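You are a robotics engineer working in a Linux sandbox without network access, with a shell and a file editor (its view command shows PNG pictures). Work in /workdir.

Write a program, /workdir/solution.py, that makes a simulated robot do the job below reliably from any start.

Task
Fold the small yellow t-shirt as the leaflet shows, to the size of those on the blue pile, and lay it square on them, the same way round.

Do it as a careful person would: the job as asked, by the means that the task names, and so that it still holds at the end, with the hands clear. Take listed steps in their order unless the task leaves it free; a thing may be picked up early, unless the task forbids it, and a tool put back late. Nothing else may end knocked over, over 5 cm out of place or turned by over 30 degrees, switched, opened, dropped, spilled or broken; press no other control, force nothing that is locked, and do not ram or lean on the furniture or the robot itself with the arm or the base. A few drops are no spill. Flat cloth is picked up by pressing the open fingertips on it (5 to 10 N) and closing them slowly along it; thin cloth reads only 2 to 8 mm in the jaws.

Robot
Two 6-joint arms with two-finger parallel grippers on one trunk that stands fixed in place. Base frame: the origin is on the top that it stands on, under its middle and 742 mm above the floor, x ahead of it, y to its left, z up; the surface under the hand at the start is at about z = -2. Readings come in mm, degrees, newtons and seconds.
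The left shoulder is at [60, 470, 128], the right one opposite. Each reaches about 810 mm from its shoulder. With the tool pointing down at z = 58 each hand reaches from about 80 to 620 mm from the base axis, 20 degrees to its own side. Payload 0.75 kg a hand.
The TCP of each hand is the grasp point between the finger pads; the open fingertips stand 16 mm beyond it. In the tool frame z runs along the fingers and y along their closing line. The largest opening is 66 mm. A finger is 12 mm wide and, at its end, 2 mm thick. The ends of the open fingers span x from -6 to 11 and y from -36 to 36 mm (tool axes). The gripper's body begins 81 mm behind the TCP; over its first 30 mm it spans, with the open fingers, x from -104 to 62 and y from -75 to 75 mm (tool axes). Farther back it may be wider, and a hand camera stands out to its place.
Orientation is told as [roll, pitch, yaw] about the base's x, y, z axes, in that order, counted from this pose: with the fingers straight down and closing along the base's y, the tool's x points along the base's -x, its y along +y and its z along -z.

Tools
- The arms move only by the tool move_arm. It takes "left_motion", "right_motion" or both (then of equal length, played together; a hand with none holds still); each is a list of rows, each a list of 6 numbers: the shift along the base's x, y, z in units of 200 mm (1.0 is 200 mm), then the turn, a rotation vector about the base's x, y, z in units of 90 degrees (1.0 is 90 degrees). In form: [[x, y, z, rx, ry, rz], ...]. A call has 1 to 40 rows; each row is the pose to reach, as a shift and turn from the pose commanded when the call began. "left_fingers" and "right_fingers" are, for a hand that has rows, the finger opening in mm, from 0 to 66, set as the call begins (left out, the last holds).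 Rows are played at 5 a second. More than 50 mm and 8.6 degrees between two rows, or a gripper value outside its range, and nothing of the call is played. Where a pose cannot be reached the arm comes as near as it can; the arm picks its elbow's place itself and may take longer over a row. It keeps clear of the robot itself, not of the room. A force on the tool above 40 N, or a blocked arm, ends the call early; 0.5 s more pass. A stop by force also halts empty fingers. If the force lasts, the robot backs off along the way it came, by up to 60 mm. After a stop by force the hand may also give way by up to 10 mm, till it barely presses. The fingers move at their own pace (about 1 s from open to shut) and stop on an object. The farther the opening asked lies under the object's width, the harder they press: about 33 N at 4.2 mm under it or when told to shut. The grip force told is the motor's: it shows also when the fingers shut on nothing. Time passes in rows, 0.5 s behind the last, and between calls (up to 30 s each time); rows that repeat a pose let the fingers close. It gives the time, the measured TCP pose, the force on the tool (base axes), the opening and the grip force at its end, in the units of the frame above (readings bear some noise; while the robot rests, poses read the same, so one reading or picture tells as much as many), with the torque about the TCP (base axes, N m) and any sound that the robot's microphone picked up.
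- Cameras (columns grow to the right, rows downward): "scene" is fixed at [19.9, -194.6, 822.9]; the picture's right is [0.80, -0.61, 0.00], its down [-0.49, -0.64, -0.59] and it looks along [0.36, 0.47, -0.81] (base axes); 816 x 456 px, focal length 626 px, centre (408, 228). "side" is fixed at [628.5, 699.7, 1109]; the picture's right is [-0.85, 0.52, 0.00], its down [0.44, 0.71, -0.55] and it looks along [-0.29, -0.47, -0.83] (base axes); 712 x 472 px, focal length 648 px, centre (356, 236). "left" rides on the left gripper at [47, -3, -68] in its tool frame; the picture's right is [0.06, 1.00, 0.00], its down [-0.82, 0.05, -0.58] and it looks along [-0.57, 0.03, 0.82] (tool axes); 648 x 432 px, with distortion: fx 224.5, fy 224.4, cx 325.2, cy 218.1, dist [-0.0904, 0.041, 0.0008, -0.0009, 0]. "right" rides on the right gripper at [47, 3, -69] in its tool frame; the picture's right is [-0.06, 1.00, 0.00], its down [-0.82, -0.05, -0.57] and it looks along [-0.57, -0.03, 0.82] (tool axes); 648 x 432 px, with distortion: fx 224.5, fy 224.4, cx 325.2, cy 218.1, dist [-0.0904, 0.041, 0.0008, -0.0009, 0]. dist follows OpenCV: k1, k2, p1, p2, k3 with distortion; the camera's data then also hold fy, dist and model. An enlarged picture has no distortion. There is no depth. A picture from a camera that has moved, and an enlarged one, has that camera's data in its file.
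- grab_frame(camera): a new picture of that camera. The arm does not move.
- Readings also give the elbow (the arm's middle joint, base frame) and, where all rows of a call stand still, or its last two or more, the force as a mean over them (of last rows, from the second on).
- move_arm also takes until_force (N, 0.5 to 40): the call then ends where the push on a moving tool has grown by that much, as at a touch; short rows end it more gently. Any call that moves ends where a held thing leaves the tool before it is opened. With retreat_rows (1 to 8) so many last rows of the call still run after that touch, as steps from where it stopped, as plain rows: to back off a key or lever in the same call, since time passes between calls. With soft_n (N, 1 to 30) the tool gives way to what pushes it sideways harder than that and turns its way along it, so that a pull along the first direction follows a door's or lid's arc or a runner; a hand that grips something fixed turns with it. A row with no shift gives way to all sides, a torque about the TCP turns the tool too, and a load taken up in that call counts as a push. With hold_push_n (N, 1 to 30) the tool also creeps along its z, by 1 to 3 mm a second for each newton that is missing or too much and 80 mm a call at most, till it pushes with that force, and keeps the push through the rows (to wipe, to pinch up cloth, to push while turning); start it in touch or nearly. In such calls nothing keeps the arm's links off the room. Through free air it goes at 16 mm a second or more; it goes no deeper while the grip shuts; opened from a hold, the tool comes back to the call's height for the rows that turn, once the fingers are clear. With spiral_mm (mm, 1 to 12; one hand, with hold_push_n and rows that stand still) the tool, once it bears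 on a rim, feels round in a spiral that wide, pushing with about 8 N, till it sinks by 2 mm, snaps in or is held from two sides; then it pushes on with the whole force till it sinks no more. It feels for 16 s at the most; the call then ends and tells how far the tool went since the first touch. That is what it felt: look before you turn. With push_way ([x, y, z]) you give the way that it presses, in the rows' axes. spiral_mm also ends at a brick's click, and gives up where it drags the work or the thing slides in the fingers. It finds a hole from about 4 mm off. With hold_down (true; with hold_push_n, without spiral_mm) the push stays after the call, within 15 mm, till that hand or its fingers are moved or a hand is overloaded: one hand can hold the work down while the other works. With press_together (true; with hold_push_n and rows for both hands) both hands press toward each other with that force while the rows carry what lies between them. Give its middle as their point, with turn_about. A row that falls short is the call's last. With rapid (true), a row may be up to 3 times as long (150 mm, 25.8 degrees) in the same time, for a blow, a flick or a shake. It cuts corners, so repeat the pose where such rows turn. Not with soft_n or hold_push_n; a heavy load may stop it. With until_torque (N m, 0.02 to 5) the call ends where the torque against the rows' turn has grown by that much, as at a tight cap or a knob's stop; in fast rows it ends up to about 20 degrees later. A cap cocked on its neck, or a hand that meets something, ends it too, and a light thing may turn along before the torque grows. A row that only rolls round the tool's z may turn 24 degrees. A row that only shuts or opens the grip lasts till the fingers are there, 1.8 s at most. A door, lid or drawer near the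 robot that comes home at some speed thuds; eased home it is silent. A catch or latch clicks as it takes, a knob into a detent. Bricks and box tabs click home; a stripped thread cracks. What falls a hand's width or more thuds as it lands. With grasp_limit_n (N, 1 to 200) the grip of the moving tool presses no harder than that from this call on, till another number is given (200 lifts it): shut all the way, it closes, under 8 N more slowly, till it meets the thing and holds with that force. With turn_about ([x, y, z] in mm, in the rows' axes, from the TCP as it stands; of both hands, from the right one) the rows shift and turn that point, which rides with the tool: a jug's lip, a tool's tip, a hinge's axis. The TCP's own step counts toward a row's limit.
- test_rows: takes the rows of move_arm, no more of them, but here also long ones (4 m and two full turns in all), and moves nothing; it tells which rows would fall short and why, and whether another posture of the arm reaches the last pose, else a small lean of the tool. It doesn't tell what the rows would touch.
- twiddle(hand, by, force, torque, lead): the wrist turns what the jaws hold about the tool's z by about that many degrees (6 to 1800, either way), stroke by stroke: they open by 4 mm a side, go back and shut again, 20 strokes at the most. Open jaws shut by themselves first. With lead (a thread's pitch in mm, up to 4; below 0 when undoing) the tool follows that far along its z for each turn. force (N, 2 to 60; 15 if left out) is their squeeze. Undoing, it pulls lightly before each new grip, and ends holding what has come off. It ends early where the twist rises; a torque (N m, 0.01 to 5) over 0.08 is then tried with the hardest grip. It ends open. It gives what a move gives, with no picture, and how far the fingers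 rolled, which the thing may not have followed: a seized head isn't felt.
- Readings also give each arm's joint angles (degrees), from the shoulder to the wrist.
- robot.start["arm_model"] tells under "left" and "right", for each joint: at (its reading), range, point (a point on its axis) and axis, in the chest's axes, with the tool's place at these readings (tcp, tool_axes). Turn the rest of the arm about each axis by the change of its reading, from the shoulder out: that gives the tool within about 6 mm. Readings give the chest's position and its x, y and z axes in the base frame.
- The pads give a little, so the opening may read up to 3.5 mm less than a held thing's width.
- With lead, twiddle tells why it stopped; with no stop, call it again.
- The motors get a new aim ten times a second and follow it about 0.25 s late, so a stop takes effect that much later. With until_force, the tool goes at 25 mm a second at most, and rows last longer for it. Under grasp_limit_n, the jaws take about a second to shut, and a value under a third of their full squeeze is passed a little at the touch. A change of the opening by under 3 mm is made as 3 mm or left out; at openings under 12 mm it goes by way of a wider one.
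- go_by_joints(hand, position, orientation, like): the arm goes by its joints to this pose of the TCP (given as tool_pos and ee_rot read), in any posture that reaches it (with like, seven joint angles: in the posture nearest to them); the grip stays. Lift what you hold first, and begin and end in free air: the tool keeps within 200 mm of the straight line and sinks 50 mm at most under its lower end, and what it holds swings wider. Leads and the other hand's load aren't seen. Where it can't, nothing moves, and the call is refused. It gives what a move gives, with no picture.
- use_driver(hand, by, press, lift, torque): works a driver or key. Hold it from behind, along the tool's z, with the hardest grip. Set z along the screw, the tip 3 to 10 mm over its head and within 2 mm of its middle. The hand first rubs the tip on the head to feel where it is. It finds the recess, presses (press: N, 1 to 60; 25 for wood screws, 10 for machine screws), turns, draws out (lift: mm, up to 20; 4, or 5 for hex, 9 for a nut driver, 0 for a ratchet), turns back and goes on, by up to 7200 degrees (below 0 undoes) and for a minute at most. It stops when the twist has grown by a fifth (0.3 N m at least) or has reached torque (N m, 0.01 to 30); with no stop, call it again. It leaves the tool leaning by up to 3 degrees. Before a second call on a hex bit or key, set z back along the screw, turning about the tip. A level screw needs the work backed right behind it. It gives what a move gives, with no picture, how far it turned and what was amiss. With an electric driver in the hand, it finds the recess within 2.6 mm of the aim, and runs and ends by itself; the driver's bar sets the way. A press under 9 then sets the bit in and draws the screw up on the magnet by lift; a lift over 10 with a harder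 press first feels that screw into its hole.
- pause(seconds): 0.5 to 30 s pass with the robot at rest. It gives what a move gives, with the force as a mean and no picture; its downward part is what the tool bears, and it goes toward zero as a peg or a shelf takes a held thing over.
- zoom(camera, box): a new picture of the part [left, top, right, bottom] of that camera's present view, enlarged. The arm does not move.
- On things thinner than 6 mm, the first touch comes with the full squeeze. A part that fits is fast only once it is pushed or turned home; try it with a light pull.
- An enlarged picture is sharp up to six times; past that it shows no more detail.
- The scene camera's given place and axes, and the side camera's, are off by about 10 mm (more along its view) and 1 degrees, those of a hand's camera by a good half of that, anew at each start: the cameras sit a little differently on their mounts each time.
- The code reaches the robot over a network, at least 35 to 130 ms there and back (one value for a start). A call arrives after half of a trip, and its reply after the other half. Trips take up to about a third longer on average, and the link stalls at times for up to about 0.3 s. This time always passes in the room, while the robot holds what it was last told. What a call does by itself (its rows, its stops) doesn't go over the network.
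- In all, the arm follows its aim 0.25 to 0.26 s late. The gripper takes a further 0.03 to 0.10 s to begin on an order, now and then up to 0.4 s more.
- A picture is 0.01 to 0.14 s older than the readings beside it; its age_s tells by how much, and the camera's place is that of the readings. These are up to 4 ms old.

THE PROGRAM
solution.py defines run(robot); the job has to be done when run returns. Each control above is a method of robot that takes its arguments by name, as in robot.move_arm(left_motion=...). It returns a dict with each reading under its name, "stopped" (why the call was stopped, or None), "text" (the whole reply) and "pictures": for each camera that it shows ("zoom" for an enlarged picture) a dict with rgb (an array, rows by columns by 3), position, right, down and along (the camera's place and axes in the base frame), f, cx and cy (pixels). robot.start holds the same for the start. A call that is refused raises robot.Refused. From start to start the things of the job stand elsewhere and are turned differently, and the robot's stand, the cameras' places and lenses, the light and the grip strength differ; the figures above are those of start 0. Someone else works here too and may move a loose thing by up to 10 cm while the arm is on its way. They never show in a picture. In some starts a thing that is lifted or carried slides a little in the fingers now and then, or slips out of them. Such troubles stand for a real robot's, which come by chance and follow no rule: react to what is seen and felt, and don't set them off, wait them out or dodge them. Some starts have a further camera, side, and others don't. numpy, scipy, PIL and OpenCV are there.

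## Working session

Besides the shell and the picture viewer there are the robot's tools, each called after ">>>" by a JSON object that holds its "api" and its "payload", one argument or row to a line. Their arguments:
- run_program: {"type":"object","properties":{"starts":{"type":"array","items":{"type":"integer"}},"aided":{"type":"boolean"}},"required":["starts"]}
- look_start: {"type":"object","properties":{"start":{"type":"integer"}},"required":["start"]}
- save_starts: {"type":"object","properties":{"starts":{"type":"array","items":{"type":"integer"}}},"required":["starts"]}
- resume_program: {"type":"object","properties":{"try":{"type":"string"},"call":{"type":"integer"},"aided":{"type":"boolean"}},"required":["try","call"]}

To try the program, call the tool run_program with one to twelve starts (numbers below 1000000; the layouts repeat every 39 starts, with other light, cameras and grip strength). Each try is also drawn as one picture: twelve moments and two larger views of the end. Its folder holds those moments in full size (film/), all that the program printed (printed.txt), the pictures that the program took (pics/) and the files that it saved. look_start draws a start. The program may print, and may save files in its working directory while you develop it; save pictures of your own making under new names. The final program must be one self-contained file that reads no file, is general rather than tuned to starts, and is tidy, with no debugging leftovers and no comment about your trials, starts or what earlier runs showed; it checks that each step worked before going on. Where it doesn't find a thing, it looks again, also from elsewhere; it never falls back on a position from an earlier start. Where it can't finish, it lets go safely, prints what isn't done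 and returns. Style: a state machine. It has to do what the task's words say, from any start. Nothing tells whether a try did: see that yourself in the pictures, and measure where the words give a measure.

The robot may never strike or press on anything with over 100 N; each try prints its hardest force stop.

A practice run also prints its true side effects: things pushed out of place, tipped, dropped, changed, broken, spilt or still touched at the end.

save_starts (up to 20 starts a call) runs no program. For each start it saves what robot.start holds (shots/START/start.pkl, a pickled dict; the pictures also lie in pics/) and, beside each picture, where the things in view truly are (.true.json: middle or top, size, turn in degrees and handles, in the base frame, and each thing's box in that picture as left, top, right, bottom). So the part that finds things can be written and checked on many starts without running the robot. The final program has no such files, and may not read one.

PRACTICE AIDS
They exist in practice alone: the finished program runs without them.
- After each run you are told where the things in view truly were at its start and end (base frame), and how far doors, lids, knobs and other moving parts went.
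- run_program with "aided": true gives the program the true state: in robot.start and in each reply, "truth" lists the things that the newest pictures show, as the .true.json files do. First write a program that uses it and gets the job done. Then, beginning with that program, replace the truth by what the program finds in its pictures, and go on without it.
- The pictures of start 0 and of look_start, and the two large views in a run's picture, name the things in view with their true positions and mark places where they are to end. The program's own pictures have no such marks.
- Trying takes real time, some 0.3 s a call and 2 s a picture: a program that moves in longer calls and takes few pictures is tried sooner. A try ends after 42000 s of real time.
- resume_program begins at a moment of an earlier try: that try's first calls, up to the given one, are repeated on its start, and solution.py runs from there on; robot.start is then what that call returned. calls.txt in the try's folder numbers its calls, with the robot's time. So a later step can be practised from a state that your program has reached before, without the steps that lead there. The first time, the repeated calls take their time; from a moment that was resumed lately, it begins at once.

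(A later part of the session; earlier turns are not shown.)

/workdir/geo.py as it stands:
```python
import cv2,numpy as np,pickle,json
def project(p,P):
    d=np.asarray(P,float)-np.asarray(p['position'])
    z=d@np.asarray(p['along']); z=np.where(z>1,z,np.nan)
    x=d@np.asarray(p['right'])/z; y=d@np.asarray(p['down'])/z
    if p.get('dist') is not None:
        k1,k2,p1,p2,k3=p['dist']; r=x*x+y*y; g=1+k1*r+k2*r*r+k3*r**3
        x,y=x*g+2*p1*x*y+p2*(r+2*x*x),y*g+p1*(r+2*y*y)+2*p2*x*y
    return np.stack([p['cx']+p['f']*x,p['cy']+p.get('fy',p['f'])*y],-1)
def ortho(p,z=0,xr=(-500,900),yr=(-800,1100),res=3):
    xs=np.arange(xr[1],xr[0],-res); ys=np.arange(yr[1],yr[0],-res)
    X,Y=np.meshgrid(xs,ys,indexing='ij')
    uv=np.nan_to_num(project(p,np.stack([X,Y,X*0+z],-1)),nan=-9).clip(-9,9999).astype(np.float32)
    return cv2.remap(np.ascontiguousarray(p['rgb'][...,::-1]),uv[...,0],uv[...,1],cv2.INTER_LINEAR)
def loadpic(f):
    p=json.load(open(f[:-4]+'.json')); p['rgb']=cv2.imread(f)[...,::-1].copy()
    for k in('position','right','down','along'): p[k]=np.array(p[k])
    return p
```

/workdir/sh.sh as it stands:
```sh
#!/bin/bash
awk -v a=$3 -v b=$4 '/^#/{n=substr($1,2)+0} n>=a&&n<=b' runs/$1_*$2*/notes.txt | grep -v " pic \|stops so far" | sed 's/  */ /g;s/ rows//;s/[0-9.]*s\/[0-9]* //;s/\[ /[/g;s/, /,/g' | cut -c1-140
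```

View /workdir/start0/pics/000_side.png

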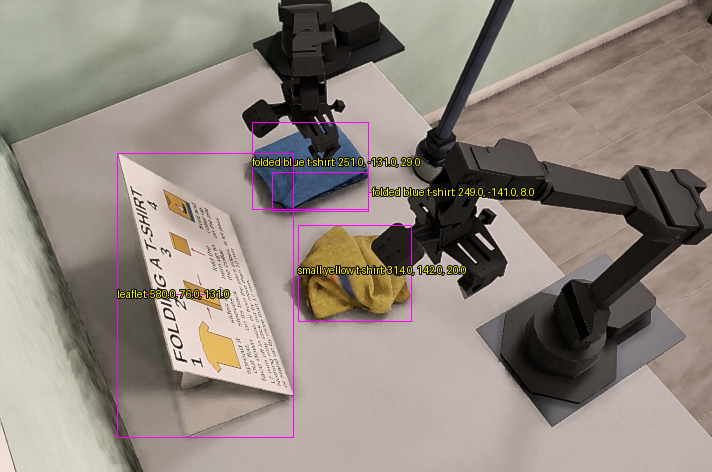

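```bash
cd /workdir; ls runs/016_start1229 | tr '\n' ' ' | cut -c1-1500; echo; ./sh.sh 016 1229 108 220; cat runs/016_start1229/printed.txt | head -30; cat fake.py | head -60; cat ed.py; cat dev.py
```

```text
c002_left.png c003_right.png c005_left.png c006_right.png c008_left.png c009_right.png c011_left.png c012_right.png c014_left.png c015_right.png c017_left.png c018_right.png c020_left.png c021_right.png c023_left.png c024_right.png c026_right.png c044_left.png c045_right.png c047_left.png c048_right.png c050_left.png c051_right.png c053_left.png c054_right.png c066_left.png c067_right.png c069_left.png c070_right.png c082_left.png c083_right.png c085_left.png c086_right.png c088_left.png c089_right.png c104_left.png c105_right.png c107_left.png c108_right.png c125_left.png c126_right.png c128_left.png c129_right.png c140_left.png c141_right.png c143_left.png c144_right.png c159_right.png c161_left.png c162_right.png c171_scene.png c172_left.png c173_right.png c175_scene.png c176_left.png c177_right.png c180_scene.png c181_left.png c182_right.png c186_right.png c188_left.png c189_right.png c191_left.png c192_right.png c194_left.png c195_right.png c204_left.png c205_right.png c207_left.png c208_right.png c210_left.png c211_right.png cal.pkl calls.txt film film.png log.pkl notes.txt o054.pkl o054.png o070.pkl o070.png o089.pkl o089.png o108.pkl o108.png o129.pkl o129.png o144.pkl o144.png o162.pkl o162.png o186.pkl o186.png pics printed.txt solution.py 

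 truth own [[511,262,7],[485,-56,6],[176,-84,2],[199,254,1]] neck [80.0,129.0,1.0] open 0.94 top 28.0 {}
ROUND 4 area 138093 like 0.96 len [429.9 206.1] print False -> fold_side
#109 10 l:[466 -54 44] F[0.5 -1.4 0.9] w33.8/0 r:[165 -81 48] F[0.6 0.3 0.5] w34.0/0 
#110 4 l:[467 -56 6] F[-1.5 1.3 4.5] w33.8/0 r:[167 -76 9] F[-0.2 0.8 2.1] w34.0/0 
#111 1 l:[468 -57 6] F[-0.5 0. 6.1] w33.8/0 r:[168 -75 7] F[-1.1 -0.1 4.6] w33.9/0 
#112 1 r:[168 -74 6] F[-0.1 -1.1 9.3] w33.8/0 
#113 1 l:[468 -57 6] F[0.6 -2. 6. ] w2.4/33 r:[168 -74 6] F[0.6 1.3 10.4] w2.4/33 
#114 15 l:[469 70 12] F[3.7 -4.6 4.6] w2.4/33 r:[171 118 18] F[-1.1 -5.5 -0.2] w2.2/33 
#115 1 l:[473 70 20] F[-3.3 3. -1.2] w2.4/33 r:[173 127 18] F[-1. -7.4 0. ] w2.2/33 
#116 1 l:[474 69 24] F[-4.4 4. -1.3] w22.3/0 r:[173 127 19] F[-1.7 -6.9 0.5] w22.3/0 
#117 3 l:[473 71 71] F[-1.2 1.1 -2.2] w22.3/0 r:[170 107 40] F[0.4 7.3 0.1] w22.3/0 
NOTE slide [498.4 100.2] 178 to [494. -35.7] 178
#118 25 l:[177 52 49] F[1.1 -0.5 1.2] w22.3/0 r:[444 47 39] F[0.8 1.3 1.7] w22.3/0 
#119 4 l:[178 48 9] F[0.3 -0.1 1.3] w22.3/0 r:[451 52 9] F[-1.8 -1.3 12.7] w22.3/0 
#120 1 l:[178 47 7] F[0.5 0.4 4.8] w22.3/0 
#121 1 l:[179 46 6] F[0.4 2. 10.3] w22.3/0 
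#122 11 l:[174 -85 9] F[-0.5 4.6 5. ] w22.2/0 r:[438 -84 6] F[3.3 4.4 4.7] w24.8/0 
#123 2 l:[172 -81 39] F[1.2 0.5 -2.4] w22.3/0 r:[437 -89 51] F[1.5 1.5 -1.7] w24.8/0 
#124 11 l:[240 217 366] F[1.7 -2.6 3.2] w65.8/0 r:[215 -164 382] F[-0.7 -0.1 -1.2] w65.8/0 
#127 3 l:[321 453 368] F[3.4 0.1 2.5] w65.8/0 r:[309 -375 381] F[2.6 0.7 2.7] w65.8/0 
 truth own [[516,106,3],[487,-61,10],[188,-12,15],[211,123,1]] neck [85.0,-3.0,1.0] open 0.7 top 31.0 {}
#130 11 l:[487 91 45] F[0.1 -0.9 1. ] w33.8/0 r:[182 155 49] F[0.4 1.1 1.4] w33.9/0 
#131 4 l:[489 90 5] F[0. -0.7 1.1] w33.8/0 r:[190 163 10] F[0.1 0.5 3.1] w34.0/0 
#132 1 l:[489 89 4] F[0.6 -0.7 5.3] w33.8/0 r:[191 164 10] F[-0.4 0.7 4.8] w34.0/0 
#133 1 r:[192 166 9] F[-2.1 -0.3 10.2] w34.0/1 
#134 1 l:[489 88 4] F[0.5 -0.1 6.7] w2.2/33 r:[192 162 9] F[1.7 6.2 8.9] w3.4/14 
#135 11 l:[478 14 26] F[-2.8 2.8 0.5] w2.2/33 r:[172 -5 25] F[2.1 4.1 0.5] w3.4/14 
#136 1 l:[482 9 21] F[-4.7 5.7 -0.2] w2.2/33 r:[177 0 30] F[-1.3 -3.8 -0.2] w3.4/14 
#137 1 l:[482 8 21] F[-4.8 5.5 0.4] w22.2/0 r:[178 0 30] F[-0.1 -2.7 1.5] w22.3/0 
#138 3 l:[481 10 74] F[-3. 3.7 -2.8] w22.2/0 r:[177 -2 77] F[0.4 0.5 -0.9] w22.3/0 
#139 8 l:[242 218 372] F[1.2 -2.1 3.4] w65.8/0 r:[216 -166 385] F[0.4 0.6 0.7] w66.0/0 
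#142 3 l:[318 452 374] F[2.8 -0.4 4.5] w65.8/0 r:[311 -374 379] F[2.5 0.4 2.4] w66.0/0 
 truth own [[510,12,27],[486,-44,10],[186,5,14],[185,15,20]] neck [82.0,15.0,1.0] open 0.42 top 59.0 {}
#145 13 l:[503 18 52] F[0.6 -0.9 0.7] w31.8/0 r:[476 -98 58] F[0.6 1.2 1.3] w31.9/0 
#146 4 l:[504 16 12] F[0. -0.9 5.2] w31.6/0 r:[482 -92 15] F[0.5 0.5 1.5] w31.9/0 
#147 1 r:[482 -93 10] F[1. 0.2 2. ] w31.9/0 
#148 1 r:[482 -92 8] F[-0.1 0. 5. ] w31.9/1 
#149 1 l:[502 14 11] F[-3.1 2.6 6.6] w3.4/4 r:[483 -91 8] F[-0.4 0.6 6.1] w3.4/33 
#150 22 l:[113 40 45] F[0.4 -0.2 1.4] w2.2/33 r:[108 -64 40] F[0.8 1. 0.7] w3.4/33 
#151 1 l:[109 39 36] F[0.3 -1. 2.3] w2.2/33 r:[110 -64 33] F[0.1 -1.1 1.6] w3.4/33 
#152 1 l:[109 39 35] F[0.2 -0.8 1.8] w22.2/0 r:[110 -64 32] F[0.2 -1.4 0.9] w22.3/0 
#153 3 l:[108 47 81] F[-0.3 0.6 -2.3] w22.2/0 r:[110 -69 81] F[0.1 0.1 -1.6] w22.3/0 
BLOCK strip [498.1 -41. ] 176.0 [434.5 136.3 12.6 7.5]
NOTE slide [279.9 -25.8] 176 to [389.7 -33.4] 176
#154 13 l:[239 33 50] F[0.2 0.4 1. ] w25.2/0 r:[229 -77 52] F[-0.3 0.7 0.6] w22.3/0 
#155 4 l:[242 31 11] F[-0.7 -1.1 8.6] w23.1/0 r:[238 -74 14] F[-0.7 -0.7 7.8] w22.3/0 
#156 9 l:[349 26 12] F[-3.2 4.5 4.5] w23.2/0 r:[341 -78 13] F[-5. -1.4 10.9] w22.3/0 
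#157 2 l:[349 31 42] F[-0.6 0.6 -1.8] w23.2/0 r:[340 -87 44] F[-1.3 -0.2 -1.2] w22.3/0 
#158 9 l:[289 413 269] F[3. -0.9 1.6] w65.5/0 r:[140 -232 349] F[-0.1 -0.4 -0.9] w66.0/0 
#160 6 l:[234 224 370] F[-1.1 2.3 -4.6] w65.5/0 r:[216 -162 369] F[-1.9 -2.5 -2.4] w66.0/0 
 truth own [[218,46,36],[209,-9,5],[296,0,13],[295,13,16]] neck [193.0,16.0,1.0] open 0.23 top 51.0 {}
#163 11 l:[245 54 56] F[0.1 -0.7 1.8] w65.5/0 r:[207 -58 61] F[-1.2 -0.8 0. ] w66.0/0 
#164 4 l:[245 52 14] F[0.2 0. 1.2] w65.5/0 r:[214 -58 18] F[0.1 0.4 1.4] w66.0/0 
#165 1 l:[245 51 13] F[-0.8 0.1 5.5] w65.4/0 r:[215 -58 15] F[0.7 -0.6 3.8] w66.0/0 
#166 1 r:[215 -58 15] F[-2.4 -6. 10.5] w66.0/0 
#167 1 l:[246 51 10] F[0.6 0. 5.2] w42.4/0 r:[214 -58 12] F[-4.4 -11.2 15.8] w43.5/3 
#168 1 l:[245 50 6] F[-0.6 -0.8 6. ] w18.4/1 r:[217 -56 12] F[1.1 -0.3 9.5] w18.4/3 
#169 1 l:[246 50 5] F[-0.5 0.3 6. ] w5.5/22 r:[218 -57 12] F[1.7 3.1 11.1] w7.6/21 
#170 8 l:[297 45 95] F[-0.4 -0.1 -1.5] w5.4/22 r:[272 -75 103] F[-0.1 1.3 -2.4] w6.8/18 
 truth own [[280,44,92],[260,-34,105],[289,-32,22],[286,-19,23]] neck [218.0,-18.0,73.0] open 0.18 top 138.0 {}
#174 18 l:[67 -161 234] F[0.6 -1.9 0.8] w5.4/22 r:[19 -278 234] F[-0.4 4.1 0.7] w6.8/18 
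 truth own [[52,-159,227],[-2,-253,203],[29,-270,127],[14,-260,72]] neck [-15.0,-242.0,174.0] open 0.14 top 270.0 {}
#178 22 l:[195 -195 60] F[-3.2 6.4 0. ] w5.2/21 r:[160 -306 68] F[0. 1.5 1.5] w6.1/17 
#179 1 l:[200 -200 61] F[-3.5 7.4 -0.3] w5.2/21 r:[165 -308 61] F[-0.8 0.6 1.8] w6.3/16 
 truth own [[182,-193,59],[163,-266,60],[63,-279,74],[8,-248,57]] neck [122.0,-246.0,66.0] open 0.2 top 97.0 {}
#183 1 l:[201 -200 61] F[-0.7 0.2 0.6] w40.4/0 r:[166 -309 60] F[0. 0.3 1.6] w40.4/0 
#184 3 l:[226 -181 69] F[-0.5 1.6 -1.2] w40.4/0 r:[199 -320 117] F[0.2 0.1 -2.1] w40.4/0 
BLOCK packet [395.4 -33.8] 169.7 [218. 155.3 5.1 7.6]
#185 11 l:[287 413 267] F[2.9 -0.7 1. ] w66.0/0 r:[141 -239 354] F[-0.5 -1.1 -2.9] w66.0/0 
 truth own [[185,-181,62],[164,-264,64],[55,-280,72],[5,-247,46]] neck [117.0,-246.0,68.0] open 0.23 top 89.0 {}
BLOCK laid [-29.5 -60.3] 13.7 [230.4 155.5 25.4 30.8]
BLOCK pile [43.9 -219.3] -15.1 [216.4 176.1 4.4 5.7]
#187 4 l:[201 201 306] F[-1.1 3. -4.3] w66.0/0 r:[187 -199 313] F[0.4 0.6 1.2] w66.0/0 
#190 3 l:[202 185 207] F[1.6 -3.4 1.2] w66.0/0 r:[191 -184 211] F[2.1 1.9 1.4] w66.0/0 
#193 3 l:[229 186 306] F[-2. 3. -3.9] w66.0/0 r:[219 -187 311] F[-2.8 -2.5 -3.3] w66.0/0 
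#196 13 l:[572 412 128] F[-4.9 -1.2 -0.1] w55.9/0 r:[574 -125 144] F[-4.7 -1.1 -0.2] w55.9/0 
#197 5 l:[561 325 78] F[7. 0.7 -1.5] w55.9/0 r:[567 -41 106] F[-4.8 -1.8 1.1] w55.9/0 
#198 1 l:[561 324 79] F[5.4 1.6 0. ] w3.0/14 r:[570 -40 108] F[2.7 1.7 3. ] w3.9/14 
#199 12 l:[480 305 79] F[4.6 0.7 0.2] w2.9/14 r:[407 -50 102] F[4.3 0.7 3.7] w3.9/14 
#200 1 l:[480 304 81] F[4.4 0.5 -1.9] w49.6/0 r:[402 -49 98] F[1.3 1.6 0.1] w50.4/0 
#201 6 l:[413 368 192] F[4.1 0.5 -0.9] w49.6/0 r:[291 -114 210] F[2.2 1.9 -0.5] w50.4/0 
#202 10 l:[286 415 266] F[3.5 -0.5 2.4] w65.7/0 r:[276 -411 267] F[0.7 0.2 -1.4] w66.0/0 
#203 4 l:[200 199 307] F[-1.1 2.7 -3.1] w65.7/0 r:[189 -202 308] F[-0.7 -2.2 -3.2] w66.0/0 
#206 3 l:[201 184 208] F[2.2 -3.3 1.1] w65.7/0 r:[191 -184 212] F[0.8 3.4 0.5] w66.0/0 
#209 3 l:[229 187 305] F[-0.8 3. -2.7] w65.7/0 r:[219 -187 309] F[-2.2 -2.7 -1.8] w66.0/0 
#212 3 l:[286 415 266] F[2.4 -0.6 2.1] w65.7/0 r:[276 -411 269] F[2.1 0.4 2. ] w66.0/0 
# kinematic dry run of solution.py with drawn shapes: catches plain bugs and reach problems before a slow try
import sys,os,pickle,glob,numpy as np
sys.path.insert(0,'/workdir'); from tr import truth
from scipy.spatial.transform import Rotation as Rot
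s=int(sys.argv[1]); os.makedirs(f'/tmp/f_start{s}',exist_ok=True)
st=pickle.load(open(f'shots/{s%39}/start.pkl','rb')); th=truth(s%39)
src=open('solution.py').read(); os.chdir(f'/tmp/f_start{s}'); open('notes.txt','w'); [os.remove(f) for f in glob.glob('o*')]
G={}; exec(compile(src,'/workdir/solution.py','exec'),G); Frame=G['Frame']; MAP=G['MAP']; DEG=np.pi/180; import cv2
p=([t for t in th if 'blue' in t['name']]+[dict(centre=[40,-210],yaw=-93)])[0]; PF=Frame(p['centre'][:2],p['yaw']*DEG+np.pi/2)
l=([t for t in th if t['name']=='leaflet']+[dict(centre=[-300,0] if PF.origin[1]>0 else [450,20],yaw=-100)])[0]; a=l['yaw']*DEG+np.pi/2; W={'leaf':Frame(np.array(l['centre'][:2])-94*G['heading'](a),a)}
def pts():
    r=np.random.rand(600,2); z=r[:,0]*240+15
    return np.r_[np.c_[W['leaf'].place(np.c_[z*np.tan(28*DEG),r[:,1]*410-205]),z],np.c_[PF.place(r*140-70),z*0+34]]
G['calibrate']=lambda V,F:({h:np.zeros(12) for h in F},pts()); G['points_in_space']=lambda V:pts()
sym=lambda T:np.r_[np.array(T),np.array(T)[::-1]*[1,-1]]
c=[t for t in th if 'yellow' in t['name']]; W['shape']=Frame(c[0]['centre'][:2] if c else(150,130),1.).place([(-90,-80),(-90,80),(60,90),(130,0),(60,-90)]); W['print']=None
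J=G['Job']
def hook(name,f):
    if not hasattr(J,name): return
    old=getattr(J,name)
    def new(self,*a):
        r=old(self,*a); f(self,*a); return r
    new.__name__=name; setattr(J,name,new)
FLAT=sym([(0,155),(245,155),(265,205),(345,215),(360,155),(420,45)])
hook('slide_leaflet',lambda j,g:(W.update(leaf=g),j.set_leaflet(g)))
hook('string_out',lambda j:W.update(shape=j.places['rope'][0].frame.place([(0,220),(70,0),(0,-210),(-70,0)])))
def laid(j,place,ridges,gap,lay):
    f=W['frame']=place.frame; W['half']={1:HF,-1:HF}; W.update(shape=f.place(FLAT if lay.gap<400 else sym([(0,245),(80,200),(60,155),(305,155)])),print=None)
HF=np.array([(0,155),(245,155),(265,205),(345,215),(360,155),(420,45)]); H1=np.array([(0,90),(245,90),(280,130),(340,125),(360,90),(395,90),(420,45)]); H2=np.array([(0,90),(395,90),(420,45)])
hook('lay_down',laid)
def drawn(j,p,a,b):
    W['shape']=b.place(a.local(W['shape'])); W['frame']=Frame(b.place(a.local(W['frame'].origin)),W['frame'].angle+b.angle-a.angle)
hook('slide',drawn)
def folded(j,paths,crease,fold):
    f=W['frame']; g=np.sign(f.local(crease.origin)[1])
    if abs(f.local(crease.origin)[0])>100: W['shape']=f.place(sym([(203,90),(395,90),(420,45)])); return
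    W['half'][g]=H2; W['shape']=f.place(np.r_[W['half'][1],W['half'][-1][::-1]*[1,-1]])
hook('fold_over',folded)
class R:
    class Refused(Exception): pass
    start=st; o=dict(st,pictures={})
    def move_arm(s,**kw):
        o=s.o=dict(s.o); o['stopped']=None
        for h in('left','right'):
            if h+'_motion' in kw:
                p0=np.array(o[h+'_tool_pos']); r0=Rot.from_euler('xyz',o[h+'_ee_rot'],degrees=True)
                for r in np.array(kw[h+'_motion']):
                    o[h+'_tool_pos']=list(p0+200*r[:3]); o[h+'_ee_rot']=list((Rot.from_rotvec(r[3:]*np.pi/2)*r0).as_euler('xyz',degrees=True))
                    q=G['inverse'](h,*G['read_pose'](o,h))
                    if np.any(q<G['JOINT_LOW']-.04)|np.any(q>G['JOINT_HIGH']+.04): print('limit',round(o['time']),h,np.degrees(q).round())
                P=G['read_pose'](o,h)[0]; onp=(abs(PF.local(P))<[118,100]).all(); o[h+'_ft_force']=[0,0,12*(P[2]<40*onp)]
                n=len(kw[h+'_motion'])
                if h+'_fingers' in kw:
                    if o[h+'_gripper_width']==3 and onp and kw[h+'_fingers']>3: W.update(shape=PF.place(sym([(-110,90),(90,90),(110,45)])),print=PF.place((0,0)))
                    o[h+'_gripper_width']=max(3,kw[h+'_fingers'])
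        o['time']+=.2*n+.6+3*('hold_push_n' in kw); return o
    def grab_frame(s,camera):
        q=st['pictures'].get(camera,st['pictures']['scene']); p=dict(q)
        if camera in('left','right'):
            a,A=G['read_pose'](st,camera); b,B=G['read_pose'](s.o,camera)
def sub(f,a,b):
    import glob
    f=glob.glob('/workdir/src/'+f+'*')[0] if f[0].isdigit() else f
    s=open(f).read(); assert s.count(a)==1,(f,a,s.count(a)); open(f,'w').write(s.replace(a,b))
import glob,pickle,json,sys,time
for _f in sorted(glob.glob('/workdir/src/[0-9]*.py')): exec(compile(open(_f).read(),_f,'exec'))
from geo import loadpic
from mont import mont
np.set_printoptions(precision=1,suppress=True,linewidth=220)
def oldviews(run):
    L=pickle.load(open(run+'/log.pkl','rb')); fs=sorted(f for f in glob.glob(run+'/pics/*.png') if '/000' not in f); V=[];k=0
    for l in L:
        if l[0]=='move': o=l[1]
        elif l[0]=='pic':
            k+=1
            if l[1] in HANDS: V.append(View(l[1],loadpic(fs[k-1]),o))
    return V
def runviews(run):
    "all hand views of a run: {call number: View}, calibration, truth"
    L=pickle.load(open(run+'/log.pkl','rb')); cal=pickle.load(open(run+'/cal.pkl','rb')); V={}
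    for n,(name,kw,o) in enumerate(L,1):
        if name=='move_arm': last=o
        elif name=='grab_frame' and kw['camera'] in HANDS:
            h=kw['camera']; v=View(h,{**o['pictures'][h],'rgb':cv2.imread(f'{run}/c{n:03d}_{h}.png')[...,::-1]},last); v.correct(cal[0][h]); v.clear=~grown(cal[2][h],4); v.white=cal[1][h]; V[n]=v
    from tr import truth
    return V,cal,truth(int(run.split('start')[-1].split('_')[0])%39)
```

```bash
cd /workdir; G=1 T=1 W=540 O=v/a.png python3 crop.py 016 5 360 1229/108,129,144,162,186; python3 - <<'E'
import cv2,numpy as np
a=cv2.imread('v/a.png'); ims=[cv2.resize(cv2.imread(f'runs/016_start1229/c{n}_scene.png'),(600,335)) for n in (171,175,180)]
cv2.imwrite('v/a.png',np.vstack([a,np.hstack(ims)]))
E
```

```text
(no output)
```

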